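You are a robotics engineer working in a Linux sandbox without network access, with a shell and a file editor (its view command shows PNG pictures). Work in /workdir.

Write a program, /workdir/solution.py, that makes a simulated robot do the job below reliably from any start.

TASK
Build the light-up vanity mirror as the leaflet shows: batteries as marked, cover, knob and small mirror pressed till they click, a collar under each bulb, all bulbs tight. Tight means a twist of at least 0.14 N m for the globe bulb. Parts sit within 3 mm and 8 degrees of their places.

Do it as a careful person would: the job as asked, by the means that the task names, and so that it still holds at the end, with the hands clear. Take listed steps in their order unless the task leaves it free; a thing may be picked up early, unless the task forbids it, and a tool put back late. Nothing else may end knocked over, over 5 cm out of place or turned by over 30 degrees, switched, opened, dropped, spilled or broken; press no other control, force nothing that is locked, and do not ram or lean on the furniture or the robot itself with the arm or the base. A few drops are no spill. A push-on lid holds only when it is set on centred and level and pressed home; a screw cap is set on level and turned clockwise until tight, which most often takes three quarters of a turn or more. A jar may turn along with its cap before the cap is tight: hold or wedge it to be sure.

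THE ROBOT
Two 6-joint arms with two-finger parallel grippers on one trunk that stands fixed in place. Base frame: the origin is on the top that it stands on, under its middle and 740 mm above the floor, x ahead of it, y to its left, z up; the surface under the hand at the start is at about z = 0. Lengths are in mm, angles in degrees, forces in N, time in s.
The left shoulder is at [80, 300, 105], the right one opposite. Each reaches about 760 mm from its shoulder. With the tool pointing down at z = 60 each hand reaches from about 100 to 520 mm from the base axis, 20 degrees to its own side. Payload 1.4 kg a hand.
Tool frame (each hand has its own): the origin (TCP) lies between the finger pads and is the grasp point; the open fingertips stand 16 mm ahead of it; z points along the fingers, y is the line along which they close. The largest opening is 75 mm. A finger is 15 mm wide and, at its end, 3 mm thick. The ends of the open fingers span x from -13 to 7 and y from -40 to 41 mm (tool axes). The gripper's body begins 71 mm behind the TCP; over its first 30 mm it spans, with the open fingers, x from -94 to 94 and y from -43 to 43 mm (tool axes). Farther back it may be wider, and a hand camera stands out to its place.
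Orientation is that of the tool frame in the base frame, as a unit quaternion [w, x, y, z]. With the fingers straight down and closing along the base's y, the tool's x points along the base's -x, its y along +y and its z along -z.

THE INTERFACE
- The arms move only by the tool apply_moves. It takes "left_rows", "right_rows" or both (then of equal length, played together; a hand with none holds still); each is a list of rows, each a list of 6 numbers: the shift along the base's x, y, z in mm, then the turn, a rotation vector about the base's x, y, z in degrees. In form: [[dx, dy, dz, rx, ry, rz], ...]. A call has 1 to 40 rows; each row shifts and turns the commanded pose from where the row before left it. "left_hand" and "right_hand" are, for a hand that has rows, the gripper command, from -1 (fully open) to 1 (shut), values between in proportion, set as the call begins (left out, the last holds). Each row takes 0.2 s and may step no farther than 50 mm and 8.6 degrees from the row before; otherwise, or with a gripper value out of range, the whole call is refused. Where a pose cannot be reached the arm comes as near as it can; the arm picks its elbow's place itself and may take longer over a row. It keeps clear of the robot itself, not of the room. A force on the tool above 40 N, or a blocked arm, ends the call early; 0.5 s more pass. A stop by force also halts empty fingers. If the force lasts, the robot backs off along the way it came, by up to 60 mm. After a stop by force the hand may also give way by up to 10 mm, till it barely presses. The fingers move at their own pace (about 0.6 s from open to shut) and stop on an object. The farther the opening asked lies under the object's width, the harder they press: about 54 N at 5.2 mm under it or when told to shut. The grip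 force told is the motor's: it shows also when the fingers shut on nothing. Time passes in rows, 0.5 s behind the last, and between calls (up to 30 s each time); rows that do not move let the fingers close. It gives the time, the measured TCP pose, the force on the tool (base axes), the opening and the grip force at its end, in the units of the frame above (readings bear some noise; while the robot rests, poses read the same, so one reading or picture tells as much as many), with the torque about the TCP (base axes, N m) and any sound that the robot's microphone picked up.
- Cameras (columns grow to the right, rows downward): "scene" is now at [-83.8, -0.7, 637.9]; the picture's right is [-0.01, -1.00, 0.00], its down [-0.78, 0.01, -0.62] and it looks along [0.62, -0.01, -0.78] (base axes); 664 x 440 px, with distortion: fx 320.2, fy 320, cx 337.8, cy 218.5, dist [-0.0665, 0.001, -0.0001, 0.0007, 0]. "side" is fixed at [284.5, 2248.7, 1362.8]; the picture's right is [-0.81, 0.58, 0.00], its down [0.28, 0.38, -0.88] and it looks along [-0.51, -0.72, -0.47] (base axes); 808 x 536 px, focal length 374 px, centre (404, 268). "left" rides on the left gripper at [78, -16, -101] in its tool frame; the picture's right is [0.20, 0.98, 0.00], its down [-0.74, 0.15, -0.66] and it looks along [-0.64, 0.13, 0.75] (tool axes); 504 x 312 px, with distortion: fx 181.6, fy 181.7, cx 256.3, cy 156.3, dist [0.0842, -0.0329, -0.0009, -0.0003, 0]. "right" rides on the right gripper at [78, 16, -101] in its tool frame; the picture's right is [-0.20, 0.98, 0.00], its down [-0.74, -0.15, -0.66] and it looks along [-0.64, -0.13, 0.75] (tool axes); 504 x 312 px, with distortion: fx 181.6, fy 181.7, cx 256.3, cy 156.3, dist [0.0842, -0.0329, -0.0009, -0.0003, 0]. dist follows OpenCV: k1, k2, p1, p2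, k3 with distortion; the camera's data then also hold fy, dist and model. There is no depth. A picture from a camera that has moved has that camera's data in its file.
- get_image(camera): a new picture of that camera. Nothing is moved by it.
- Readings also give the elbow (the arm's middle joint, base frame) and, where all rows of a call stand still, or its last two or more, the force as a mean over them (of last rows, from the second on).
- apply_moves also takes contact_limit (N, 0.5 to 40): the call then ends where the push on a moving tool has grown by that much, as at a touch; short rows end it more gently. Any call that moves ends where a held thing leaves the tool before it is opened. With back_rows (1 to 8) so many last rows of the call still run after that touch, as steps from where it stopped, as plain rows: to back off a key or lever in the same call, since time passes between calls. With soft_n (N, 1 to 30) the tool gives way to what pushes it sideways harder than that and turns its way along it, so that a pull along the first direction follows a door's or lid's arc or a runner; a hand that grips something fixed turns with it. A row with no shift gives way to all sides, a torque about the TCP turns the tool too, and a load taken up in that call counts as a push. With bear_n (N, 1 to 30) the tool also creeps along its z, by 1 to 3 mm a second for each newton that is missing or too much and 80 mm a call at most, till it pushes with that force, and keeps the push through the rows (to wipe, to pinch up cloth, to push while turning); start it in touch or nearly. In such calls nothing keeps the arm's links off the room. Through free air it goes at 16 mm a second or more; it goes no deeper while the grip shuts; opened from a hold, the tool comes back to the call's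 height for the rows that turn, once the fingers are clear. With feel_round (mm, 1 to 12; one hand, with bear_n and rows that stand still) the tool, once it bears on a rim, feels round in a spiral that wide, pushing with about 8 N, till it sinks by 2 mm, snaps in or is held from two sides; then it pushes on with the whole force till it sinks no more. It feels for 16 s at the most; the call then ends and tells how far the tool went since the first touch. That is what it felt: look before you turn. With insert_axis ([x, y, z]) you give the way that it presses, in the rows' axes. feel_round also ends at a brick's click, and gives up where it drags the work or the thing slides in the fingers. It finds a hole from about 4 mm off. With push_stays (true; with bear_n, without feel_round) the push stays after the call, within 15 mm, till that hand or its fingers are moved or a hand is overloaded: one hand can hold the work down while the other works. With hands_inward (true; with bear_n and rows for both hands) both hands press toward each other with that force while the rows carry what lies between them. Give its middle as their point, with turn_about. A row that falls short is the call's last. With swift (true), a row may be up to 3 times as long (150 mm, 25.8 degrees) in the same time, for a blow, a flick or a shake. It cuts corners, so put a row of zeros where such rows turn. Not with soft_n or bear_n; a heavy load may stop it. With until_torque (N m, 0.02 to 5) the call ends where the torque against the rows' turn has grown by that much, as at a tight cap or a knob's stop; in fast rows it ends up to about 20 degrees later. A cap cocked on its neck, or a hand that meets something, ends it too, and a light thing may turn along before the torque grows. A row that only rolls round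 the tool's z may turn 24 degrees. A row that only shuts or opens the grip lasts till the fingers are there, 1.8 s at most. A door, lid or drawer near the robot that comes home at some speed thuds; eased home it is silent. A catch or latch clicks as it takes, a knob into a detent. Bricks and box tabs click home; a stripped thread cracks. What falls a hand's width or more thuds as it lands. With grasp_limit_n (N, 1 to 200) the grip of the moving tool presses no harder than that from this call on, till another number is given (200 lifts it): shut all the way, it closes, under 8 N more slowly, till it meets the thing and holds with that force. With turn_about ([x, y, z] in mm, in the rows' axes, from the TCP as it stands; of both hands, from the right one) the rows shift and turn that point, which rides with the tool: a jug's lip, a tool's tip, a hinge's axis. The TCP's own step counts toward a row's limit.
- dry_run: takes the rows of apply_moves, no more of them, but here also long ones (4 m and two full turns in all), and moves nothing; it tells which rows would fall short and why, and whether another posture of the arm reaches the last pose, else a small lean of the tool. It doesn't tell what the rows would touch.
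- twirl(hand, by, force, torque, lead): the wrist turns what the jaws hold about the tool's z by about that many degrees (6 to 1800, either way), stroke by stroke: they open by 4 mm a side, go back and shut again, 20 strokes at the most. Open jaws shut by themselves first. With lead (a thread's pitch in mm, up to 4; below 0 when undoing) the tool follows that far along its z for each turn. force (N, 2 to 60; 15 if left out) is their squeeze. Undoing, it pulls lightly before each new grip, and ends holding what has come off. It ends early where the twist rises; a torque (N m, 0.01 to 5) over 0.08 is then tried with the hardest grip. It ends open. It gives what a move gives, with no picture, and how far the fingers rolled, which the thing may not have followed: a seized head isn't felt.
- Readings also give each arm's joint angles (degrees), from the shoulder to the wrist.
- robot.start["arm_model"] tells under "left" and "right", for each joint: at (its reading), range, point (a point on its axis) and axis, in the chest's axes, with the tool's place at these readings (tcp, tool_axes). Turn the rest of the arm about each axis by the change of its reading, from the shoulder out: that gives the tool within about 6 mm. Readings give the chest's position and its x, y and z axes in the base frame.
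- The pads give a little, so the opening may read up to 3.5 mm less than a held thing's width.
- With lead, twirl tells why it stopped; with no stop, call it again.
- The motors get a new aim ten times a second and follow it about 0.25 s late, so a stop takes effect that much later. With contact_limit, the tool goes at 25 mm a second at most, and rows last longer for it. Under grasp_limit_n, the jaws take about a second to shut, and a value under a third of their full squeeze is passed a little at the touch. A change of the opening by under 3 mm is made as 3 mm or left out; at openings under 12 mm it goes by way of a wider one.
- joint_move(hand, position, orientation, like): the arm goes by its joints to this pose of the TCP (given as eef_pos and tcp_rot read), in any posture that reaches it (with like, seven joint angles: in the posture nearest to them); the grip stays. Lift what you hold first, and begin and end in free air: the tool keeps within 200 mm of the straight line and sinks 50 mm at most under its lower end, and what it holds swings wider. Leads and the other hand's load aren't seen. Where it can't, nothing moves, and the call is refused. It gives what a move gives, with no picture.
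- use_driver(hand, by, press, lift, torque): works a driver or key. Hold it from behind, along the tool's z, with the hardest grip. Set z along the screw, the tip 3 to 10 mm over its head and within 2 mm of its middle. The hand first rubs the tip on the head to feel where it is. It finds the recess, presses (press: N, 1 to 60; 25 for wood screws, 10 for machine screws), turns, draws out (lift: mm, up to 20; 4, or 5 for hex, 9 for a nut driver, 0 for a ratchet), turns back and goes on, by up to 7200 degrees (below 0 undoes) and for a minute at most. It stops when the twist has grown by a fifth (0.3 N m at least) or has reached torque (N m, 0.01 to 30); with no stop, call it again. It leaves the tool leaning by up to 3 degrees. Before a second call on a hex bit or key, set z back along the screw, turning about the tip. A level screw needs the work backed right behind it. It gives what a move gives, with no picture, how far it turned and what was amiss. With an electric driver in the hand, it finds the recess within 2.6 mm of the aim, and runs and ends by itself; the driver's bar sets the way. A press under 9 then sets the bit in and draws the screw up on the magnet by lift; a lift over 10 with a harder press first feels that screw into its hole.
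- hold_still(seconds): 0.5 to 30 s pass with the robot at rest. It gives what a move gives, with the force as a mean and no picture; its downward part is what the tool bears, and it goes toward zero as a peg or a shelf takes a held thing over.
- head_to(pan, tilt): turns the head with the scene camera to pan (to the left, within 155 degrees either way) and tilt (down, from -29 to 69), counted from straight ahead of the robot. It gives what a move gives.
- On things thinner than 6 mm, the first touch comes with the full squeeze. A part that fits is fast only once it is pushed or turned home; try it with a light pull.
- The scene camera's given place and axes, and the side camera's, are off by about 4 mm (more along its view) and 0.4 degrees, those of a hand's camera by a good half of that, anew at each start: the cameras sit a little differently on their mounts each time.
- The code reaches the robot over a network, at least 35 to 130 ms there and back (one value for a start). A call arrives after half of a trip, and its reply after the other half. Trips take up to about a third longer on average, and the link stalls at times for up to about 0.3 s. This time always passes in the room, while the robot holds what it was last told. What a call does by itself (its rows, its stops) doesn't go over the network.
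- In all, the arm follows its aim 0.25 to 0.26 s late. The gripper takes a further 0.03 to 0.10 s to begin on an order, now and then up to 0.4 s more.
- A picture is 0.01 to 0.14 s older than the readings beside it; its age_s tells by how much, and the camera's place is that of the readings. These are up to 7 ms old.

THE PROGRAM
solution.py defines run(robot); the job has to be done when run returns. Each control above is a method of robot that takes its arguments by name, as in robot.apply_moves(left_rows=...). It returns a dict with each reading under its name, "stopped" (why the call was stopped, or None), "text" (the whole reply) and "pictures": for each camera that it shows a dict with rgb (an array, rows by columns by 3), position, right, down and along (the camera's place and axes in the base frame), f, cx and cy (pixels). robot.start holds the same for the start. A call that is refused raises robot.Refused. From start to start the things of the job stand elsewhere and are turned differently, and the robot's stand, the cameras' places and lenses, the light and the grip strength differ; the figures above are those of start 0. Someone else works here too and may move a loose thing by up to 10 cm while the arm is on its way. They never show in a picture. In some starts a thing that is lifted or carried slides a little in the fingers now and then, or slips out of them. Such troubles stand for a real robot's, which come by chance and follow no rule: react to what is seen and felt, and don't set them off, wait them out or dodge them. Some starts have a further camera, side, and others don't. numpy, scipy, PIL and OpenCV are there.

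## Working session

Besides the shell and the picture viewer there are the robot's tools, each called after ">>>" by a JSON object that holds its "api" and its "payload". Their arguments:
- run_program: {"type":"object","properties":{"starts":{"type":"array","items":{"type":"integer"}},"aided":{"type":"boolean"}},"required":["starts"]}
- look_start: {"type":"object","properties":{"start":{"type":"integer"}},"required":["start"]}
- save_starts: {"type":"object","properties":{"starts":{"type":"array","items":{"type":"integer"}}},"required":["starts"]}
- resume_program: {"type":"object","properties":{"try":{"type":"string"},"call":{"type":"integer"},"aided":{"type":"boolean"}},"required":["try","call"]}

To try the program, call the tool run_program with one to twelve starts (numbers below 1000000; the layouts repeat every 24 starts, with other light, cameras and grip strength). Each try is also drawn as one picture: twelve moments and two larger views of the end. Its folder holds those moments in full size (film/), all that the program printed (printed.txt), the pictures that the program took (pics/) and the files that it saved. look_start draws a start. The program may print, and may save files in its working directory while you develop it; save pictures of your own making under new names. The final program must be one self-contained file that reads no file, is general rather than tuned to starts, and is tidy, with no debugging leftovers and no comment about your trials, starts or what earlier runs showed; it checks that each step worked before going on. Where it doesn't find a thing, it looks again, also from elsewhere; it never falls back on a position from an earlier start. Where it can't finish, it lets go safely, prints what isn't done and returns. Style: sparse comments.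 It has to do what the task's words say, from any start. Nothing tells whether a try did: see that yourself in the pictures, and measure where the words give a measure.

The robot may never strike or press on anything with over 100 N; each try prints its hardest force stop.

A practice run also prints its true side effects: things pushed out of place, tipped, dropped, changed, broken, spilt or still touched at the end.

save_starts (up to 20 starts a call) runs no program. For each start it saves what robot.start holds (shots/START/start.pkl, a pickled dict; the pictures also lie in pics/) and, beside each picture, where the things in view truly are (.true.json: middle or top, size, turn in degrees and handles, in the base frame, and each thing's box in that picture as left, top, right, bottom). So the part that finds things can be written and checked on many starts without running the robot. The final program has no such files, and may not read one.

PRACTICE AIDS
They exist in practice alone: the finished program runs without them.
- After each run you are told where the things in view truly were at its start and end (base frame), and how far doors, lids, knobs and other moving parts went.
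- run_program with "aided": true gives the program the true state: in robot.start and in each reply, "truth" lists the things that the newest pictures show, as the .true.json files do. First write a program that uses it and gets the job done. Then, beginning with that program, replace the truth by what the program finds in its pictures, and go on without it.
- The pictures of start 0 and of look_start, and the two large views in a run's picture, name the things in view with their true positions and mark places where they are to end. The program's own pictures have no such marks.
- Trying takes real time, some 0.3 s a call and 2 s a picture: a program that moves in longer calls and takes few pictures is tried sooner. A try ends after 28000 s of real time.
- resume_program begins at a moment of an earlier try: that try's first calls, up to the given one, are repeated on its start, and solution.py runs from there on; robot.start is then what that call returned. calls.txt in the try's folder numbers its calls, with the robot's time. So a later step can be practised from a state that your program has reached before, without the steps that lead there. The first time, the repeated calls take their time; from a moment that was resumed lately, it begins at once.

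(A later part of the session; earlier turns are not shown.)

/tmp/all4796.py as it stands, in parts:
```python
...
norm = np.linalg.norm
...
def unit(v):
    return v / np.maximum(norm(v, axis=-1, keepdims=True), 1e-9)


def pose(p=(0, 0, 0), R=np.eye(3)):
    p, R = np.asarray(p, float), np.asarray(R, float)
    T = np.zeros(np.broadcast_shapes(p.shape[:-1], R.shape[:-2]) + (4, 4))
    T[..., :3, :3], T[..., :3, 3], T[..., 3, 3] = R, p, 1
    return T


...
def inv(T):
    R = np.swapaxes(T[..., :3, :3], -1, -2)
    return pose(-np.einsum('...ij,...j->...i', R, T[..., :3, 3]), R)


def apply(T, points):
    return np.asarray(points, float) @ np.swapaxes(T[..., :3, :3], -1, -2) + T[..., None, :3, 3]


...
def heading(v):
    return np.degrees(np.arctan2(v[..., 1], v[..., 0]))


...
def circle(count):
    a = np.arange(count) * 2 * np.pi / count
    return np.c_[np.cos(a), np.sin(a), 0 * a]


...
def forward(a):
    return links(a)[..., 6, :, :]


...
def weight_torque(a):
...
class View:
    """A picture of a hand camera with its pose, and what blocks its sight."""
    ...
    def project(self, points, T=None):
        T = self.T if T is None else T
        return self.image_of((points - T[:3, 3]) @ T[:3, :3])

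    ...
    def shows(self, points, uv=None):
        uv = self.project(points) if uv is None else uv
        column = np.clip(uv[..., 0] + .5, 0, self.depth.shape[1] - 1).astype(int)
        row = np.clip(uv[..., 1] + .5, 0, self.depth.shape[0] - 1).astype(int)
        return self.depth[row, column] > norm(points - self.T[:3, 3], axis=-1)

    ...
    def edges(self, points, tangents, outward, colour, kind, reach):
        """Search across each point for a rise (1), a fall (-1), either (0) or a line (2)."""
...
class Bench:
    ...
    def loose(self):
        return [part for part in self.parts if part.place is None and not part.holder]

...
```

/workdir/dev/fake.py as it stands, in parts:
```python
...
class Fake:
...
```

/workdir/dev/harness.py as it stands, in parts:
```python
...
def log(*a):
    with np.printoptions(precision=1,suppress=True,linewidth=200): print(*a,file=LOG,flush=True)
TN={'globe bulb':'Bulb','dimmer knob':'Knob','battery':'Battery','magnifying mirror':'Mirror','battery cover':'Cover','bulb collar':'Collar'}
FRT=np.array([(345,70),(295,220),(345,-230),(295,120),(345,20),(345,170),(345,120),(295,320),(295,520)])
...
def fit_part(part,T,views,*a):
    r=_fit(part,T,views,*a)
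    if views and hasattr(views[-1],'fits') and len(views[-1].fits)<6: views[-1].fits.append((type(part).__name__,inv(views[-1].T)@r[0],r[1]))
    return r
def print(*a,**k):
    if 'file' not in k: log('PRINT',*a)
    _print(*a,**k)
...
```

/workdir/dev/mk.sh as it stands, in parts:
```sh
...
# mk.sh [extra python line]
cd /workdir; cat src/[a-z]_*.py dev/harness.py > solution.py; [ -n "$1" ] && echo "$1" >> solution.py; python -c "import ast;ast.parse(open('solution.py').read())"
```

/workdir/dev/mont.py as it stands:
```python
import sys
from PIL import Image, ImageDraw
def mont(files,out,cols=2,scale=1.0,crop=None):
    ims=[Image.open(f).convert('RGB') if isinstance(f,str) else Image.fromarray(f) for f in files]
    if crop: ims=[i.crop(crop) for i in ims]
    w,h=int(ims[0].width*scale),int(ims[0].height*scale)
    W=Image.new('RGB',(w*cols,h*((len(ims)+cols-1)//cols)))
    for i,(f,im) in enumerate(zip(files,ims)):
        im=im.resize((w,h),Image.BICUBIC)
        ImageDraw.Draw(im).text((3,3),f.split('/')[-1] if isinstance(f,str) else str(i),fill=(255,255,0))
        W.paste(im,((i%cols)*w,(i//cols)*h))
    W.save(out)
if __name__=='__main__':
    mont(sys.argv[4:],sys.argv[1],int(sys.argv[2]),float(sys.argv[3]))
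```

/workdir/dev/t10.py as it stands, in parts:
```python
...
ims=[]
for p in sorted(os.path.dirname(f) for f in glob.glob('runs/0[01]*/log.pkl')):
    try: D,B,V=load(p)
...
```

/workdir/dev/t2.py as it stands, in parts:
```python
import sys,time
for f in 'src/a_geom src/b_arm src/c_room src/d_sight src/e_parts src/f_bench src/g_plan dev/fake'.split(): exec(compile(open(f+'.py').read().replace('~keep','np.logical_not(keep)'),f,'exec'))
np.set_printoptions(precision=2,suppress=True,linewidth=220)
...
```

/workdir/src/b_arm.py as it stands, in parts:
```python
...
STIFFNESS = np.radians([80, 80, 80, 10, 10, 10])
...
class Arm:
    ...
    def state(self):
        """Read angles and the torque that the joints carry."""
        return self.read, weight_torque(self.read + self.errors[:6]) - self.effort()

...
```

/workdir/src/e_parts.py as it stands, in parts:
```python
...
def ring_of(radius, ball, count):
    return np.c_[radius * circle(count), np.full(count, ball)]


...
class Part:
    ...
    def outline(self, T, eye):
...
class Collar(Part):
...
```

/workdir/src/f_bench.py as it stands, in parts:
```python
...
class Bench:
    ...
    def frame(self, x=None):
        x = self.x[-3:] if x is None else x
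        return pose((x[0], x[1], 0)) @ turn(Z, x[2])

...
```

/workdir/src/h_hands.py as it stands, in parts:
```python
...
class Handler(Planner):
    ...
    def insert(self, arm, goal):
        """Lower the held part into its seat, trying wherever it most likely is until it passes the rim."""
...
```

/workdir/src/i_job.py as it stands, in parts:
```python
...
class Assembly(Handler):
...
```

```bash
cd /workdir; cat dev/fake.py | head -60; ls runs/023_start2/pics | head -8; ls runs/023_start2/pics | tail -3; sed -n '/seat 3 cover/,/seat 4/p' runs/023_start6/log.txt | sed -E 's/ +/ /g' | cut -c1-130 | head -60
```

```text
# kinematic stand-in for the robot with a crude renderer (development only)
import pickle, json, copy
FR={0:(345,70),3:(345,70),7:(345,70),10:(345,70),16:(345,70),19:(345,70),20:(345,70),21:(345,70),1:(295,220),8:(295,220),2:(345,-230),13:(345,-230),4:(295,120),12:(295,120),5:(345,20),6:(345,170),9:(345,170),11:(345,170),15:(345,170),22:(345,170),14:(345,120),17:(295,320),18:(295,520),23:(295,520)}
class Refused(Exception): pass
class Fake:
    Refused=Refused
    def __init__(s,seed,err=1):
        s.start=pickle.load(open(f'/workdir/shots/{seed%24}/start.pkl','rb')); s.rng=np.random.default_rng(seed)
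        s.F=pose((*FR[seed%24],0)); s.clock=0; s.calls=0; s.pics=0; s.polys=[]
        s.A={h:Arm(s,h,ERROR_MEAN+err*ERROR_SD*s.rng.normal(size=len(ERROR_SD))*.8) for h in ('left','right')}
    def reply(s,stopped=None):
        r=dict(stopped=stopped,text='',clock=s.clock)
        for h,A in s.A.items():
            T=A.foot@forward(A.read); q=A.read*A.signs+[0,0,90,0,90,0]
            r.update({h+'_eef_pos':T[:3,3].round(1),h+'_tcp_rot':np.roll(Rotation.from_matrix(T[:3,:3]).as_quat(),1).round(3),h+'_joint angles':np.insert(q,2,0).round(1),h+'_opening':A.opening,h+'_grasp_force':0,h+'_ft_force':[0,0,0],h+'_wrist_torque':[0,0,0]})
        return r
    def apply_moves(s,**k):
        s.calls+=1
        for h,A in s.A.items():
            rows=k.get(h+'_rows')
            if rows is None: continue
            assert 1<=len(rows)<=40
            if h+'_hand' in k: assert -1<=k[h+'_hand']<=1; s.grip(A,(1-k[h+'_hand'])*37.5)
            for r in rows:
                r=np.array(r,float); assert norm(r[:3])<=50 and norm(r[3:])<=8.6,r
                A.command=inverse(moved(forward(A.command),r)); assert np.isfinite(A.command).all()
                A.read=np.clip(A.read,A.command-FRICTION*.8,A.command+FRICTION*.8)
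                s.step(A)
            s.clock+=.2*len(rows)+.6
        return s.reply()
    def grip(s,A,o): A.opening=o
    def step(s,A): pass
    def things(s): return []
    def get_image(s,camera):
        s.pics+=1; A=s.A[camera]; v=View(A,np.zeros((312,504,3),np.uint8),A.camera(A.state(),A.errors)); K=2
        im=np.full((312*K,504*K,3),(190,180,165),np.uint8)
        def poly(P,c):
            P=np.array(P,float); P=np.vstack([np.linspace(a,b,max(2,int(norm(a-b)/10))) for a,b in zip(P,np.roll(P,-1,0))])
            p=(P-v.T[:3,3])@v.T[:3,:3]
            if (p[:,2]<.45*norm(p,axis=1)).all() and norm(P[0]-P[len(P)//2])<300: return
            p[:,2]=np.maximum(p[:,2],norm(p[:,:2],axis=1)/1.64)
            cv2.fillPoly(im,[((v.image_of(p)*K+(K-1)/2)*16).round().astype(np.int32)],c,cv2.LINE_AA,4)
        rect=lambda x0,x1,y0,y1,z:apply(s.F,[(x0,y0,z),(x1,y0,z),(x1,y1,z),(x0,y1,z)])
        poly(rect(-145,355,-440,440,8),(115,110,112))
        for y in (240,-240): poly(rect(-121,101,y-18,y+18,29),(175,135,85))
        poly(rect(-129.6,129.6,-168.6,168.6,29.3),(215,200,190)); poly(rect(-67.5,120.3,-107.6,107.6,32.3),(170,125,50)); poly(rect(-65.1,117.9,-105.2,105.2,32.3),(120,120,118))
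        poly(rect(-106.6,-93.4,-60,125,31),(45,45,45))
        for x,y in BAYS: poly(rect(x-4,x+4,y-22,y-16,31),(200,70,50))
        for xy in SOCKETS: poly(apply(s.F,np.add((*xy,50),12*circle(20))),(210,195,185)); poly(apply(s.F,np.add((*xy,50),6.8*circle(20))),(40,35,30))
        for P,c in sorted(s.things(),key=lambda t:-norm(t[0].mean(0)-v.T[:3,3])):
            p=(P-v.T[:3,3])@v.T[:3,:3]
            if (p[:,2]>.53*norm(p,axis=1)).all(): cv2.fillConvexPoly(im,cv2.convexHull(((v.image_of(p)*K+(K-1)/2)*16).round().astype(np.int32)),c,cv2.LINE_AA,4)
        im=cv2.resize(im,(504,312),interpolation=cv2.INTER_AREA)
        v.block(carried(A.tool(),g-[0,0,0,1.5]) for g in hand_groups(A,A.opening))
        keep=s.held_mask(A,v) if hasattr(s,'held_mask') else False
        im[(v.depth<1000)&(v.depth>0)&~keep]=50
        return dict(pictures={camera:dict(rgb=np.clip(im+s.rng.normal(0,2,im.shape),0,255).astype(np.uint8))})
000_left.json
000_left.png
000_right.json
000_right.png
000_scene.json
000_scene.png
008_left.json
008_left.png
348_right.png
351_right.json
351_right.png
== seat 3 cover call 166 clock 346.5 frame [334.7 170.6 -0.6]
PLAN cover left cost 17 spread 50 tilts 0 0 [-10.2 392.6 17.4 -0.5 0.5] -> [-100. 32. 40.] 0s call 166
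 spot 169 0.89 [-10.3 393.9 17.8] true [-10, 393, 18] y0 t0
 shut 29.2 z 27.0 [ 0.1 -0.6 -1.4]
 weigh 176 [-1.1 -1.7 0.1 -2.1 -3.4 1. ] 0.51 1 28.8
 sight 178 [-100.1 30.9 73.4] lean 0.8 true [-100, 32, 68] y-89 t4 | 55/97 0.66 1
 sight 180 [-101.1 31.1 62.7] lean 1.3 true [-100, 32, 56] y-90 t4 | 42/82 0.57 1
 peck 4 [-100. 32. 53.] -> [-101. 32.1 54. -90.1 1.6] [-1.7, -0.2, 7.5]
 peck 4 [-100. 32.5 53.9] -> [-100.8 31.9 53.8 -90.3 0.8] [-2.3, -0.3, 5.7]
 peck 4 [-100. 33. 53.9] -> [-101.3 31.6 54. -90.2 1.3] [-2.2, 0.2, 6.5]
 peck 4 [-100. 33. 53.9] -> [-101.1 31.8 53.8 -90.2 1.1] [-2.2, 0.0, 5.8]
 peck 4 [-100. 33. 53.9] -> [-100.8 32.3 51.5 -90.5 1.2] [-2.0, 0.8, 4.1]
 peck 4 [-100. 33. 53.9] -> [-100.8 33.4 51.2 -90.5 1.2] [-1.7, 1.0, 2.9]
 sight 206 [-100.5 31.4 63.6] lean 1.0 true [-100, 32, 57] y-89 t3 | 44/84 0.63 1
 peck 4 [-99.5 33. 53.9] -> [-97.2 31.8 58.8 -90. 0.9] [-0.6, 0.0, 10.5]
 peck 3 [-99.5 33. 53.9] -> [-98.6 33.1 58.5 -89.9 1. ] [-1.2, 1.2, 10.2]
 peck 2 [-99.5 32. 53.9] -> [-98.7 31.4 57.8 -89.9 0.6] [-0.5, 0.3, 9.3]
 peck 2 [-99.5 33. 53.9] -> [-99.1 34.1 53.9 -90.1 1. ] [-0.7, 2.5, 6.0]
 peck 4 [-99.5 32.5 53.9] -> [-99.2 34.2 54.2 -90.1 1.2] [-2.1, 0.5, 6.6]
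 peck 4 [-99.5 32.5 53.9] -> [-99.2 34.7 53.9 -90.2 1.2] [-2.3, 0.2, 7.0]
 sight 227 [-99.7 32.3 64. ] lean 5.5 true [-99, 33, 57] y-89 t6 | 45/85 0.71 1
 peck 4 [-99.5 32.5 53.9] -> [-99.4 31.4 49.9 -89.9 0.6] [-1.3, -0.1, 4.3]
 go [-99.2 31.6 47.8 -89.5 0.6] [0.9, -2.9, 8.9]
 peck 2 [-100. 33. 53.9] -> [-98.9 32.6 50.4 -90. 0.9] [-1.5, 0.5, 3.8]
 peck 2 [-100. 33. 53.9] -> [-99.1 32.2 49.8 -89.7 0.7] [-2.8, 0.0, 4.4]
 go [-99.2 31.5 47.8 -89.9 0.5] [1.2, -3.6, 8.4]
 peck 3 [-100.5 33.5 53.9] -> [-99.3 31.7 49.4 -89.9 1. ] [-3.0, -0.7, 4.5]
 go [-99.4 31.4 47.7 -89.7 0.5] [-0.5, -1.0, 7.6]
 peck 3 [-100.5 33.5 53.9] -> [-98.6 32.6 50.3 -90.1 1. ] [-3.0, 0.5, 4.6]
 peck 2 [-100.5 33.5 53.9] -> [-98.7 33.2 51. -89.8 0.4] [-2.9, -0.2, 4.1]
 sight 251 [-101.1 33. 65.5] lean 7.1 true [-100, 34, 56] y-90 t3 | 48/89 0.56 1
 peck 4 [-100. 30.5 53.9] -> [-98.9 32.9 60.6 -90.2 2.3] [-2.3, 0.3, 12.4]
 peck 4 [-100. 30.5 53.9] -> [-98.6 35. 60.6 -89.8 2.1] [-2.5, -1.2, 12.1]
 peck 4 [-100. 30.5 53.9] -> [-99.2 35. 60.7 -89.7 2.2] [-1.8, 0.2, 11.4]
 peck 4 [-100. 30.5 53.9] -> [-99.1 34.8 60.7 -89.8 1.8] [-2.6, -0.3, 11.7]
 peck 4 [-100. 30.5 53.9] -> [-98.8 33.2 60.7 -89.9 1.5] [-1.8, 0.4, 11.6]
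 peck 4 [-100. 30.5 53.9] -> [-99.1 33.9 60.3 -90.1 1.9] [-2.2, -1.1, 11.8]
PRINT trying again: the frame is not where it was
PLAN cover left cost 19 spread 50 tilts 0 0 [-10.5 393.4 17.3 -0.1 0.5] -> [-100. 32. 40.] 0s call 284
 spot 287 0.89 [ -9.3 396.5 17.8] true [-9, 395, 18] y-1 t0
 shut 29.2 z 28.1 [-0.7 0.6 0.2]
 call 293 apply_moves stopped in row 7 (left hand): the held thing left the tool; the commanded pose is now the measured one {'sto
PRINT trying again: the left arm was stopped: stopped in row 7 (left hand): the held thing left the tool; the commanded pose is no
SCAN 112 call 303 col74(-114,334,19) bul73(-10,239,57) cov33(-9,394,19)
PLAN cover left cost 17 spread 50 tilts 0 0 [ -8.6 394.1 19.1 176.7 0.4] -> [-100. 32. 40.] 0s call 303
 spot 306 0.88 [ -8.8 393.8 17.9] true [-9, 395, 18] y-1 t0
PRINT trying again: no hold on the cover
SCAN 116 call 333 col86(38,309,17) cov71(60,409,19) col70(-114,334,18) bul52(-10,240,57) kno31(139,353,15)
PLAN cover left cost 25 spread 50 tilts 2 0 [ 59.6 409. 18.7 -1.4 1.8] -> [-100. 32. 40.] 0s call 333
 spot 336 0.87 [ 58.7 408.8 17.7] true [58, 409, 18] y-1 t0
 shut 29.2 z 30.3 [-0.5 -0.1 0.3]
 weigh 343 [-0.8 -0. -0.1 -0.1 -0.3 0.1] 0.76 1 28.8
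 sight 345 [-102.2 29.6 74.6] lean 0.3 true [-102, 30, 75] y-90 t1 | 43/87 0.79 1
 sight 347 [-100.8 32.4 63.3] lean 0.3 true [-100, 33, 64] y-90 t1 | 44/92 0.79 1
 peck 2 [-100. 32. 53.] -> [-100.8 32.9 46.9 -90.4 1.6] [0.3, 0.7, -0.2]
 go [-99.9 32.1 41.4 -89.8 0.3] [1.6, -2.2, 3.4]
 sight 351 [-100. 32.1 40.9] lean 0.3 true [-100, 32, 42] y-90 t0 | 40/75 0.79 1
 call 354 apply_moves None {'heard': 'snap'}
 press clicked 3 [-100.1 31.6 39.6 -90.1 0.2]
 confirm 358 True 0.85 [ 0.1 -0.3 0.1] 0.3 true [-100, 32, 40] y-90 t0
```

```bash
cd /workdir; cat > dev/lib.py <<'E'
import sys,time,pickle,glob,os
os.chdir('/workdir'); sys.path.insert(0,'dev')
_f=f'/tmp/all{os.getpid()}.py'; open(_f,'w').write(''.join(open(f).read() for f in sorted(glob.glob('src/[a-z]_*.py'))+['dev/fake.py']).replace('~keep','np.logical_not(keep)')); exec(compile(open(_f).read(),_f,'exec'))
np.set_printoptions(precision=2,suppress=True,linewidth=220)
from mont import mont
from PIL import Image
import types
sys.modules['kit']=_m=types.ModuleType('kit'); _m.__dict__.update({c.__name__:c for c in (Battery,Cover,Knob,Mirror,Collar,Bulb,Arm,Seat,Grasp)})
def load(path,want=None):
    if not path.startswith('runs'): path='runs/%03d_start%s'%(int(path.split('/')[0]),path.split('/')[1])
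    D=pickle.load(open(path+'/log.pkl','rb')); seed=int(path.split('start')[-1]); R=Fake(seed); B=Assembly(R)
    B.x[:]=D['x'];B.P=D['P'];B.board=D['board']; V={}; B.surveyed=True
    for a,w,l,m in zip(B.arms,D['white'],D['lens'],D['mount']): a.white,a.lens,a.given_mount=w,l,m
    fs=sorted((f for f in glob.glob(path+'/pics/*.png') if not os.path.basename(f).startswith('000_')),key=lambda f:int(os.path.basename(f).split('_')[0]))
    fs=fs[len(fs)-len(D['views']):] if len(fs)>=len(D['views']) else fs
    for d,f in zip(D['views'],fs):
        if want and not want(d): continue
        rgb=np.array(Image.open(f).convert('RGB'))
        a=B.arms[d['h']=='right']; v=View(a,rgb,d['T']); v.raw=rgb; v.depth=cv2.imdecode(d['depth'],-1).astype(np.float32); v.file=f
        for k in ('state','opening','local','quality','truth','n','fits','held','mount'): setattr(v,k,d[k])
        v.frame=d.get('frame'); v.extra=d.get('extra'); V[v.n]=v
    B.W=B.board@inv(R.F); B.F=R.F
    return D,B,V
def draw(v,pts=(),scale=1,mask=False,crop=None,text=''):
    im=v.raw.copy()
    if mask: im[v.depth<1000,2]=160
    im=cv2.resize(im,None,fx=scale,fy=scale,interpolation=cv2.INTER_CUBIC)
    for P,c in pts:
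        for u in (v.project(P) if P.shape[-1]==3 else P).reshape(-1,2): cv2.circle(im,tuple((((u+.5)*scale-.5)*8).astype(int)),6,c,-1,cv2.LINE_AA,3)
    if crop is not None:
        u=(v.project(np.array(crop[0]))+.5)*scale; h=crop[1]; im=cv2.getRectSubPix(im,(2*h,2*h),(float(round(u[0]))+.5,float(round(u[1]))+.5))
    if text: cv2.putText(im,text,(2,im.shape[0]-4),0,.4,(255,255,0))
    return im
NAMES={'globe bulb':'Bulb','dimmer knob':'Knob','battery':'Battery','magnifying mirror':'Mirror','battery cover':'Cover','bulb collar':'Collar'}
def centre(p,T=None):
    T=p.T if T is None else T
    return apply(T,[(0,0,-13 if isinstance(p,Bulb) else 0)])[0]
def marks_of(v,p,T=None):
    P,t,o=p.outline(p.T if T is None else T,v.T[:3,3]); f,nn,st,shown=v.edges(P,t,o,'tones',0,2); r=((f-v.project(P))*nn).sum(1); g=st>.022
    return [(P[g&(abs(r)<.7)],(0,255,0)),(P[g&(abs(r)>=.7)],(0,120,255)),(P[shown&~g],(255,0,0))]
def fitcrop(v,scale=3,h=130,k=0,outline=True,full=False):
    if not v.fits: return draw(v,[],scale,crop=None if full else (v.T[:3,3]+v.T[:3,2]*100,h),text=str(v.n))
    n,Tc,sh=v.fits[k]; p=globals()[n](v.T@Tc)
    return draw(v,marks_of(v,p) if outline else [],scale,crop=None if full else (centre(p),h),text=f'{v.n} {n} {sh:.2f} reg{v.local is not None}')
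E
cat > dev/show.py <<'E'
exec(open('dev/lib.py').read())
ims=[]; kw=eval('dict('+(sys.argv[2] if len(sys.argv)>2 else '')+')'); cols=kw.pop('cols',5)
for path,idx in eval(sys.argv[1]).items():
    D,B,V=load(path,lambda d:d['n'] in idx); ims+=[fitcrop(V[i],**kw) for i in idx if i in V]
mont(ims,'v/a.png',cols,1)
E
python dev/show.py "{'23/6':[536,542,549],'23/2':[286,292,310]}" "full=True,scale=1,cols=3"
```

```text
(no output)
```

View /workdir/v/a.png

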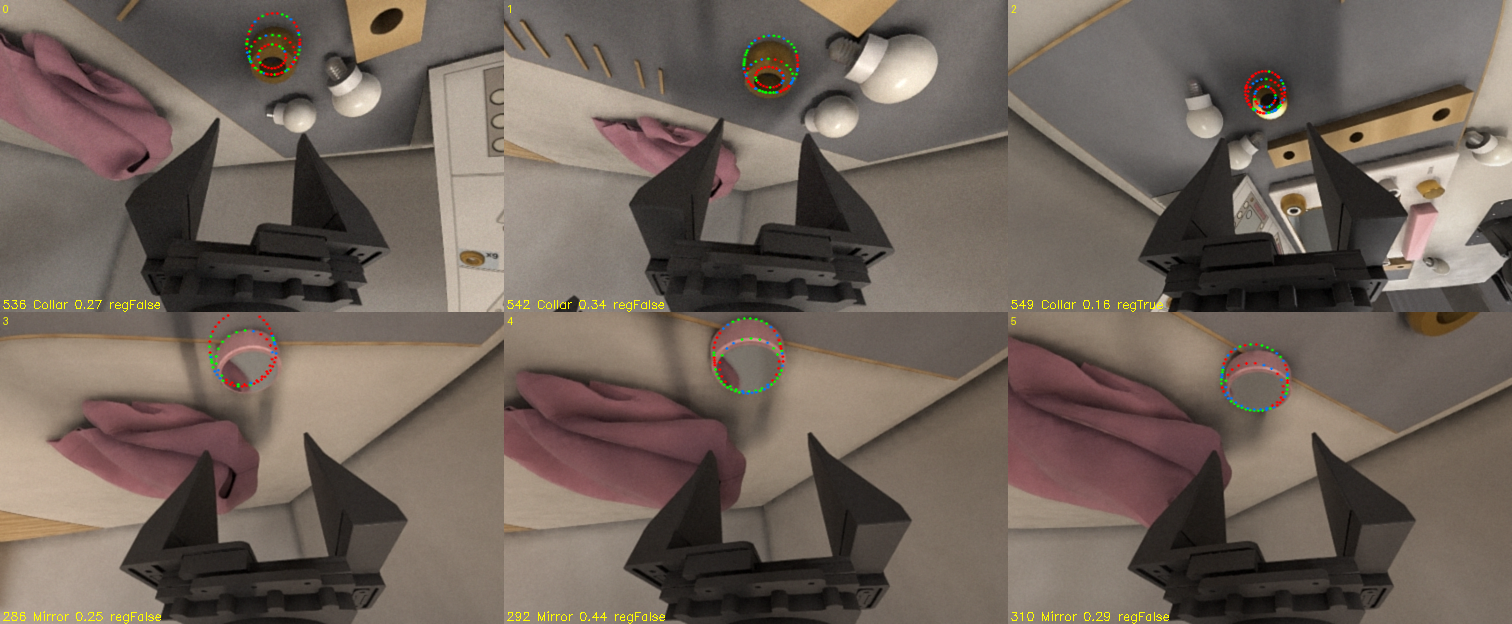

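```bash
cd /workdir; cat > dev/c1.py <<'E'
exec(open('dev/lib.py').read())
for s in (0,2,5,6):
    D=pickle.load(open(f'runs/023_start{s}/log.pkl','rb')); x=D['x']; sd=np.sqrt(np.diag(D['P']))
    for k,h in enumerate(('left','right')):
        e=x[29*k:29*k+29]; d=sd[29*k:29*k+29]; V=[v for v in D['views'] if v['h']==h]; q=[v['quality'][2] for v in V if v['local'] is not None]
        print(s,h,len(V),len(q),'chi med %.1f max %.0f'%(np.median(q),max(q)),'off',e[:6],'c',e[6:12]*100,'b',e[12:18],'base',e[18:23]); print('        sd',d[:6],d[6:12]*100,d[18:23], 'cam',e[23:])
E
python dev/c1.py | sed -E 's/ +/ /g'
```

```text
0 left 71 51 chi med 2.3 max 9 off [ 0.31 -0.59 -0.15 -1.49 -0.19 -0.34] c [ 5.64 3.37 1.52 21.96 27.3 22.42] b [0.13 0.14 0.14 0.11 0.15 0.11] base [ 1.76 0.51 0.03 0.07 -0.2 ]
 sd [0.67 0.14 0.14 0.13 0.06 0.17] [2.1 0.64 1.01 3.84 4.75 4.97] [6.51 2.13 0.59 0.06 0.07] cam [ 0.81 -0.36 -1.27 -0.28 -0.2 0.04]
0 right 72 38 chi med 2.4 max 16 off [ 0.59 0.67 -0.38 -3.64 -0.68 0.34] c [ 5.79 4.32 3.33 22.6 25.55 22.19] b [0.16 0.15 0.14 0.11 0.14 0.12] base [-2.95 -0.27 2.04 0.11 -1.27]
 sd [0.67 0.15 0.14 0.14 0.07 0.16] [2.11 0.69 1.01 3.83 4.76 4.96] [6.55 2.13 0.68 0.07 0.06] cam [ 0.37 0.82 -1.96 -0.14 -0.23 0.05]
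2 left 16 7 chi med 3.2 max 37 off [ 0.51 0.67 -0.29 2.68 -0.57 -0.96] c [ 5.11 3.99 0.59 21.06 22.1 21.69] b [0.16 0.14 0.14 0.15 0.13 0.08] base [-0.42 2.06 -1.13 0.1 -1.02]
 sd [0.69 0.26 0.25 0.16 0.09 0.2 ] [2.16 0.95 1.64 4.51 4.92 4.98] [6.64 2.16 0.95 0.13 0.13] cam [ 0.24 0.92 2.48 0.03 -0.04 -0.15]
2 right 75 45 chi med 1.5 max 12 off [ 0.16 0.31 0.03 1.67 -0.12 0.22] c [ 5.35 2.54 4.04 22.3 26.91 21.88] b [0.15 0.12 0.14 0.1 0.15 0.08] base [ 1.07 -2.66 -1.37 -0.17 -1.05]
 sd [0.65 0.1 0.14 0.12 0.06 0.16] [2.06 0.88 0.92 3.69 4.64 4.96] [6.5 2.16 0.51 0.04 0.04] cam [ 3.43 0.53 -3.33 -0.06 -0.27 0.13]
5 left 19 15 chi med 2.0 max 8 off [-0.67 0.41 -0.24 2.62 0.99 0.1 ] c [ 4.96 4.55 3.21 20.91 25.32 22.43] b [0.14 0.14 0.14 0.14 0.19 0.11] base [ 0.99 -2.29 -3.31 0.05 -1.27]
 sd [0.69 0.2 0.2 0.15 0.07 0.17] [2.16 0.99 1.73 4.3 4.78 4.98] [6.57 2.14 0.76 0.1 0.12] cam [-0.15 -0.55 0.04 0.16 -0.17 -0.23]
5 right 28 18 chi med 2.2 max 7 off [-0.94 0.36 0.38 2.78 0.91 -1.33] c [ 5.02 4.06 3.93 23.79 24.5 23.56] b [0.14 0.14 0.14 0.11 0.15 0.17] base [ 0.18 2.09 -3.18 0.06 -1.36]
 sd [0.69 0.18 0.19 0.16 0.07 0.17] [2.17 0.99 1.52 4.11 4.87 4.98] [6.58 2.14 0.81 0.1 0.1 ] cam [ 1.75 1.35 -0.94 -0.2 0.12 0.05]
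6 left 91 52 chi med 2.7 max 23 off [-1.29 -0.13 0.07 1.66 2.45 4.77] c [ 6.25 3.88 2.59 22.21 22.41 22.4 ] b [0.15 0.14 0.14 0.08 0.1 0.1 ] base [-0.63 -2.03 -2.6 -0.02 -0.97]
 sd [0.36 0.09 0.12 0.11 0.05 0.16] [2.06 0.58 0.97 4.19 4.61 4.96] [5.82 2.13 0.5 0.04 0.05] cam [-0.82 -3.19 -4.66 0.07 -0.25 -0.19]
6 right 41 26 chi med 2.4 max 11 off [-0.02 0.29 -0.41 2.05 -1.17 2.65] c [ 5.55 3.64 3.91 20.24 22.45 22.27] b [0.18 0.14 0.14 0.11 0.13 0.09] base [-4.77 0.84 -1.4 -0.07 -0.92]
 sd [0.37 0.19 0.15 0.14 0.08 0.17] [2.14 0.67 0.95 3.92 4.81 4.97] [5.85 2.13 0.85 0.11 0.08] cam [ 1.28 -1.47 -1.24 0.01 -0.21 0.1 ]
```

```bash
cd /workdir; cat > dev/c2.py <<'E'
exec(open('dev/lib.py').read())
for s in (0,2,5,6):
    D,B,V=load(f'23/{s}',lambda d:d['local'] is None and not d['held'])
    for n,v in V.items():
        out=[]
        for t in v.truth or []:
            if t['name'] not in ('bulb collar',) or t['tilt']>2 or t['centre'][2]>20: continue
            c=apply(B.W,[np.array(t['centre'])+[0,0,0]])[0]; p=Collar(pose(c)); d=norm(c-v.T[:3,3])
            if d>260 or not v.shows(apply(p.T,ring_of(26,0,8)[:,:3])).all(): continue
            ray=unit(c-v.T[:3,3]); u=unit(np.cross(ray,Z)); w=np.cross(u,ray)
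            best=max((fit_part(p,pose(c+a*u+b*w),[v],pose(c+a*u+b*w),(15,15,15,2,2,9),(5,3,2,2)) for a in (-5,0,5) for b in range(-12,13,6)),key=lambda r:r[1])
            if best[1]>.6: e=best[0][:3,3]-c; out.append('d%.0f e%s side %.1f up %.1f ray %.1f'%(d,e.round().astype(int),e@u,e@w,e@ray))
        a=v.state[0]
        if out: print(s,n,v.arm.name[0],'r%.0f'%norm(forward(a)[:2,3]),a.round().astype(int),' | '.join(out[:1]))
E
python dev/c2.py | sed -E 's/ +/ /g'
```

```text
0 45 r r338 [-3 13 -7 79 2 66] d258 e[-3 -2 -1] side 3.1 up -1.2 ray 0.4
0 225 l r386 [ 25 36 -31 84 3 23] d232 e[-1 -1 2] side 1.2 up 1.4 ray -1.3
0 227 l r388 [ 27 38 -20 74 0 24] d194 e[-1 0 2] side 0.6 up 1.0 ray -1.5
0 254 r r322 [ -4 25 -13 82 1 -4] d242 e[-3 -2 2] side 1.0 up -2.0 ray -3.2
0 256 r r326 [-3 27 -2 69 0 -3] d190 e[-3 -3 1] side 1.3 up -2.1 ray -3.0
0 288 r r471 [ -9 52 -53 88 19 -68] d247 e[-7 2 3] side -6.1 up 4.2 ray 0.9
0 290 r r467 [-10 46 -33 73 22 -69] d226 e[-2 -3 0] side -2.0 up -1.7 ray -2.4
0 316 l r271 [22 10 7 74 1 -2] d212 e[ 2 -2 -1] side 2.3 up 0.0 ray 0.7
0 318 l r273 [23 13 17 62 0 -1] d160 e[ 1 -1 0] side 1.2 up 0.0 ray 0.0
0 345 r r199 [ 15 -11 40 54 1 0] d159 e[-2 -1 2] side 0.4 up -0.8 ray -3.0
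0 365 l r171 [ 35 -11 28 75 1 -12] d211 e[ 1 -1 -1] side 1.5 up -0.7 ray 0.5
0 367 l r172 [ 37 -9 40 60 -1 -10] d158 e[ 1 -1 0] side 1.1 up -0.0 ray -0.4
0 386 l r355 [ 24 21 -5 77 -9 -81] d217 e[-1 0 -4] side -0.7 up -1.4 ray 4.2
0 388 l r354 [ 24 23 6 64 -9 -81] d162 e[ 0 -1 -1] side -0.5 up -0.8 ray 0.5
0 408 r r287 [ 6 13 2 78 3 39] d221 e[-2 -2 0] side 2.5 up -0.8 ray 0.0
0 423 r r362 [ 7 35 -27 86 1 6] d210 e[-1 -2 -1] side 1.9 up -1.0 ray 0.5
0 425 r r365 [ 7 35 -15 73 1 7] d161 e[-2 -2 0] side 2.2 up -1.2 ray -0.4
0 441 l r295 [-76 18 12 61 0 -1] d160 e[-2 -1 0] side 1.9 up 0.4 ray -0.1
0 463 r r297 [11 19 9 65 0 27] d161 e[-1 -2 0] side 2.4 up -0.3 ray -0.1
2 303 r r469 [-54 24 -2 44 21 80] d235 e[0 0 1] side -0.2 up 0.4 ray -1.1
5 68 r r372 [-25 30 -6 64 -2 -30] d242 e[1 1 0] side 0.7 up 0.8 ray 1.1
6 130 r r311 [-1 20 9 61 1 2] d227 e[-1 -4 3] side 1.7 up -0.1 ray -4.6
6 169 l r384 [ 41 32 -25 81 -2 36] d243 e[0 1 4] side -1.0 up 1.8 ray -3.6
6 171 l r387 [ 41 33 -13 68 -1 35] d198 e[1 1 2] side -1.0 up 1.7 ray -0.7
6 287 l r389 [ 42 33 -27 81 -2 36] d245 e[1 2 3] side -1.8 up 1.5 ray -2.5
6 289 l r390 [ 41 33 -14 69 -2 37] d200 e[2 0 2] side -1.4 up 2.5 ray -0.1
6 306 l r387 [ 40 33 -27 83 -1 38] d246 e[1 0 3] side -0.6 up 2.6 ray -2.0
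6 308 l r388 [ 41 33 -14 69 -2 37] d200 e[1 1 3] side -1.4 up 1.9 ray -2.0
6 336 l r446 [ 36 51 -51 87 0 32] d197 e[2 0 2] side -1.5 up 1.7 ray -1.6
6 338 l r445 [ 37 52 -45 82 -1 33] d173 e[1 1 3] side -1.7 up 1.4 ray -2.7
6 433 l r275 [52 8 7 72 -2 0] d216 e[2 0 0] side 1.8 up 1.4 ray 0.5
6 435 l r275 [51 10 19 59 -1 0] d163 e[2 0 0] side 1.9 up 1.0 ray 0.4
6 458 l r376 [ 32 33 -25 81 -3 -8] d214 e[ 3 -1 -1] side 2.6 up 0.9 ray 1.4
6 460 l r376 [ 31 32 -11 67 -2 -8] d164 e[ 3 -1 0] side 2.7 up 0.9 ray 0.9
6 490 l r486 [-70 59 -64 85 -5 -1] d173 e[-1 -2 3] side 1.4 up 2.3 ray -1.7
6 492 l r486 [-70 52 -47 72 -4 -2] d159 e[-1 0 1] side 1.0 up 0.4 ray -1.3
6 514 r r181 [ -6 -21 35 65 -4 20] d206 e[-1 -1 1] side 1.5 up 0.6 ray -0.5
6 516 r r179 [ -7 -20 47 52 -3 19] d159 e[-2 -1 2] side 1.6 up 0.6 ray -2.2
6 536 l r575 [-52 57 -63 63 2 -12] d184 e[ 0 -3 4] side 3.0 up 3.8 ray -1.8
6 542 l r580 [-49 64 -73 67 -16 18] d163 e[ 2 -7 6] side 1.2 up 9.4 ray 0.6
```

```bash
cd /workdir; cat > dev/c3.py <<'E'
exec(open('dev/lib.py').read())
for s,idx in ((2,(137,169,171,286,292,294,310)),(6,(490,536,542,549)),(0,(280,288,290))):
    D,B,V=load(f'23/{s}',lambda d:d['n'] in idx)
    for n,v in V.items():
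        a,t=v.state; e=weight_torque(a+v.arm.errors[:6])-t
        print(s,n,a.round(1),'lead deg',e/STIFFNESS, v.local is not None)
print(B.robot.start['arm_model']['right']['range'])
E
python dev/c3.py | sed -E 's/ +/ /g'; sed -n 283,287p runs/023_start2/calls.txt | cut -c1-300
```

```text
2 137 [-57.5 57. -65.7 85.1 14.9 -54. ] lead deg [ 0.05 0.23 -1.06 2.12 -0.22 -0.71] False
2 169 [-61.5 43.7 -42.2 69.1 25. -55.8] lead deg [-0.33 1.12 -0.51 -0.04 0.29 -0.48] False
2 171 [-61.2 42.3 -25.6 54.7 24.1 -55.3] lead deg [-0.28 0.31 0.56 -0.35 0.09 -0.34] False
2 286 [-44. 61.6 -73.6 73.5 -10.9 26.4] lead deg [-0.16 -2.62 6.81 -3.37 -0.01 -0.45] False
2 292 [-44.7 64. -74.1 68.8 -6.5 15.4] lead deg [-0.1 -2.12 6.15 -2.94 -0.19 -0.51] False
2 294 [-43. 53.9 -44.6 49.7 -9.2 16.6] lead deg [ 0.14 -1.4 1.79 -1.11 -0.29 0.16] False
2 310 [-44.6 60.8 -67.9 68.3 0.8 0.7] lead deg [ 0.13 1.05 -0.61 0.67 -0.13 -0.65] False
6 490 [-69.7 59.1 -64.3 84.6 -5.5 -0.8] lead deg [-0.36 -0.06 0.19 1.09 -0.22 0.29] False
6 536 [-52.1 57.2 -63.4 63.1 1.9 -12.4] lead deg [-0.34 0.59 -1.21 1.02 0.45 -0.37] False
6 542 [-48.6 64.2 -72.7 67.3 -16. 18.4] lead deg [-0.36 -1.42 4.48 -2.25 0.76 0.23] False
6 549 [ 27.2 30.8 -22.7 79.7 1.2 -56.6] lead deg [ 0.22 1.06 -0.44 0.38 -0.35 -0.35] True
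0 280 [ -8.6 54.1 -55.5 83.9 2.2 -4.7] lead deg [-0.13 2.54 -3.78 2.03 0.01 -0.3 ] False
0 288 [ -8.6 52.3 -53. 87.5 18.5 -68.2] lead deg [ 0.23 -0.26 1.74 -1.06 0.37 -0.29] False
0 290 [ -9.9 46.1 -33.4 72.6 22.2 -69.1] lead deg [-0.23 -1.03 0.39 -0.61 0.37 -0.22] False
[[-148.0, 173.0], [-88.0, 118.0], [0.0, 0.0], [2.0, 175.0], [-88.0, 88.0], [2.0, 178.0], [-118.0, 118.0]]
283 562.4 s get_image
284 567.0 s apply_moves
285 568.0 s apply_moves
286 568.0 s get_image
287 568.8 s apply_moves
```

```bash
cd /workdir; cat > dev/c4.py <<'E'
exec(open('dev/lib.py').read())
def state(path):
    st=pickle.load(open(path,'rb')); seed=int(path.split('start')[-1].split('/')[0]); B=Assembly(Fake(seed)); B.__dict__.update(st)
    for a in B.arms: a.errors=B.x[B.slots[a.name][0]:B.slots[a.name][-1]+1]
    return B
if __name__=='__main__':
    B=state('runs/023_start5/110.state')
    for p in B.loose(): print(p.name,'%.2f'%p.score,(inv(B.frame())@p.T)[:3,3].round(),heading(p.T[:3,0]).round())
E
python dev/c4.py | sed -E 's/ +/ /g'; python dev/show.py "{'23/5':[90,92]}" "full=True,scale=1.5,cols=2"
```

```text
collar 0.86 [-162. 386. 12.] 1.0
collar 0.82 [ -9. 318. 18.] 0.0
bulb 0.77 [ 73. 187. 42.] -90.0
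knob 0.76 [ -95. -476. 8.] -0.0
cover 0.75 [ 25. 417. 19.] 26.0
bulb 0.74 [-94. 240. 57.] -101.0
collar 0.72 [ 76. 318. 18.] 0.0
bulb 0.69 [158. 289. 28.] -137.0
bulb 0.67 [ 9. -195. 30.] 26.0
battery 0.67 [ -62. -393. 11.] -90.0
collar 0.62 [ 77. -318. 18.] -0.0
bulb 0.61 [ 153. -278. 31.] -25.0
small mirror 0.60 [ 60. -413. 18.] 1.0
bulb 0.54 [ 202. -396. 28.] 103.0
collar 0.53 [ -28. -302. 17.] 3.0
collar 0.48 [-112. -283. 15.] -0.0
```

View /workdir/v/a.png

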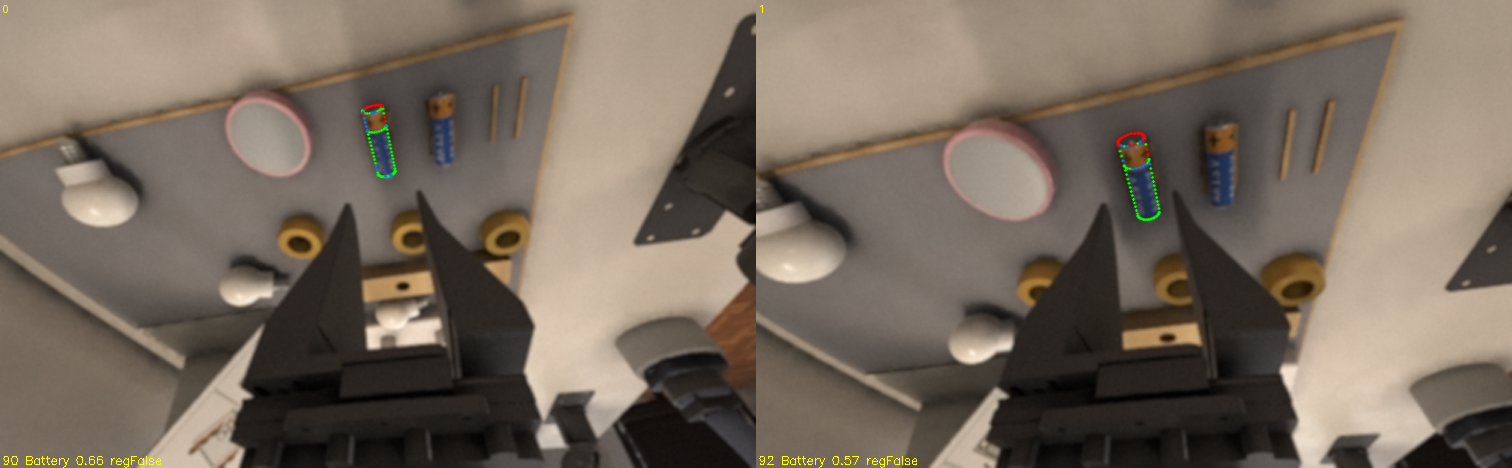

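```bash
cd /workdir; python dev/show.py "{'23/0':[483,488,490,495]}" "full=True,scale=1.5,cols=2"; ls runs | tr '\n' ' ' | tail -c 500
```

```text
003_start0 004_start0 005_start21 006_start0 006_start21 006_start4 006_start5 007_start0 008_start10 009_start0 009_start21 009_start5 010_start2 010_start7 011_start18 011_start2 011_start5 012_start5 013_start5 014_start5 015_start5 016_start5 017_start5 018_start5 019_start5 020_start5 021_start5 022_start5 023_start0 023_start2 023_start5 023_start6 
```

View /workdir/v/a.png

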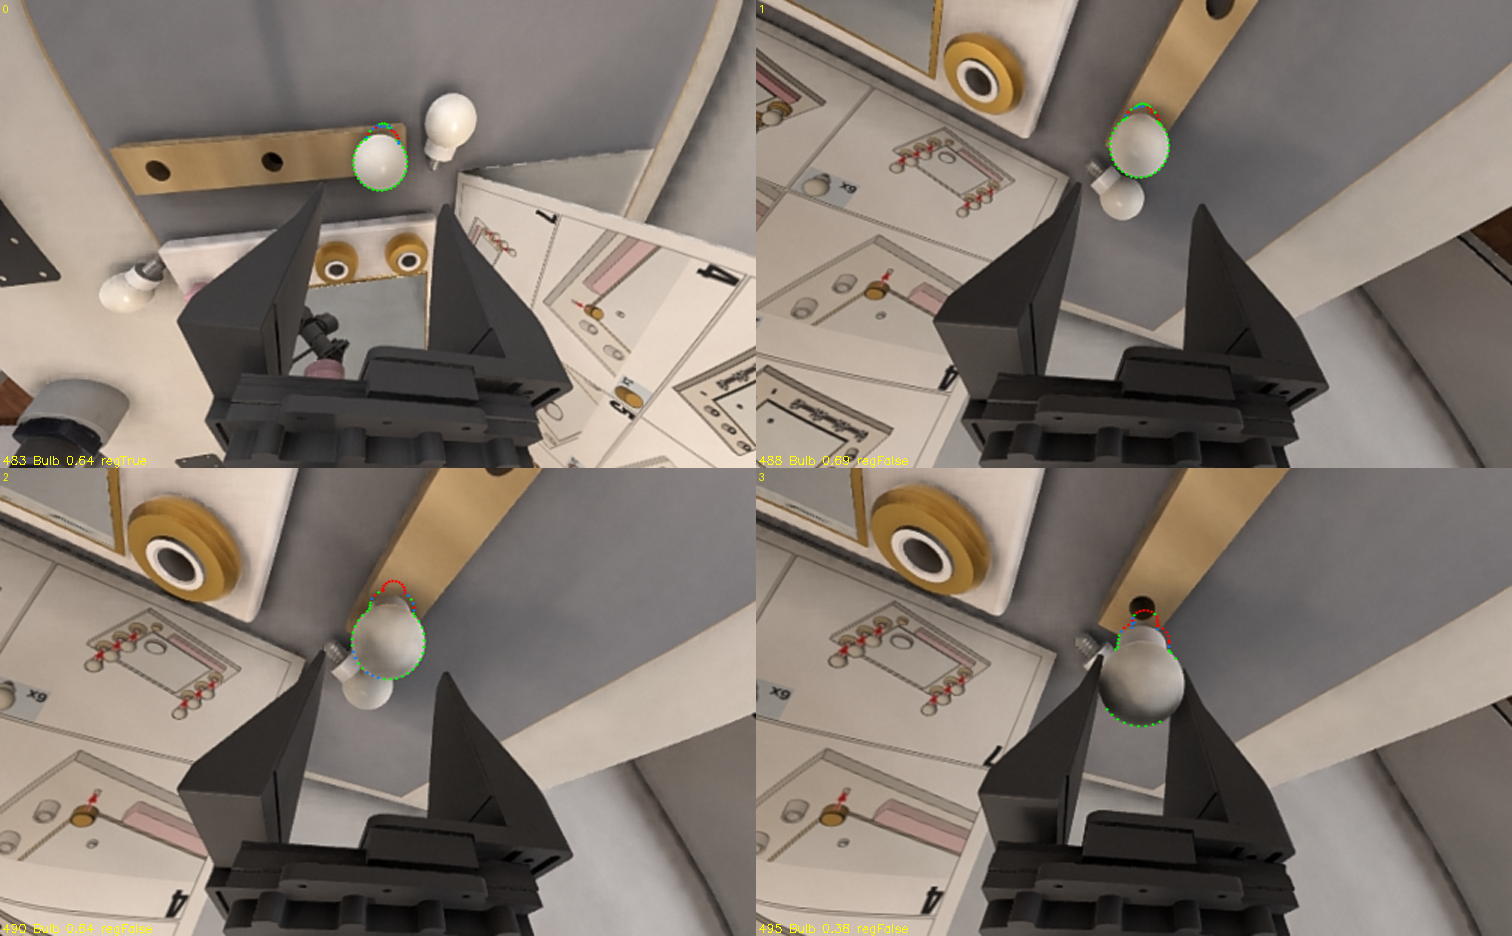

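```bash
cd /workdir; python dev/show.py "{'23/6':[176,178,180,206,251,345]}" "scale=2,h=240,cols=3"
```

```text
(no output)
```

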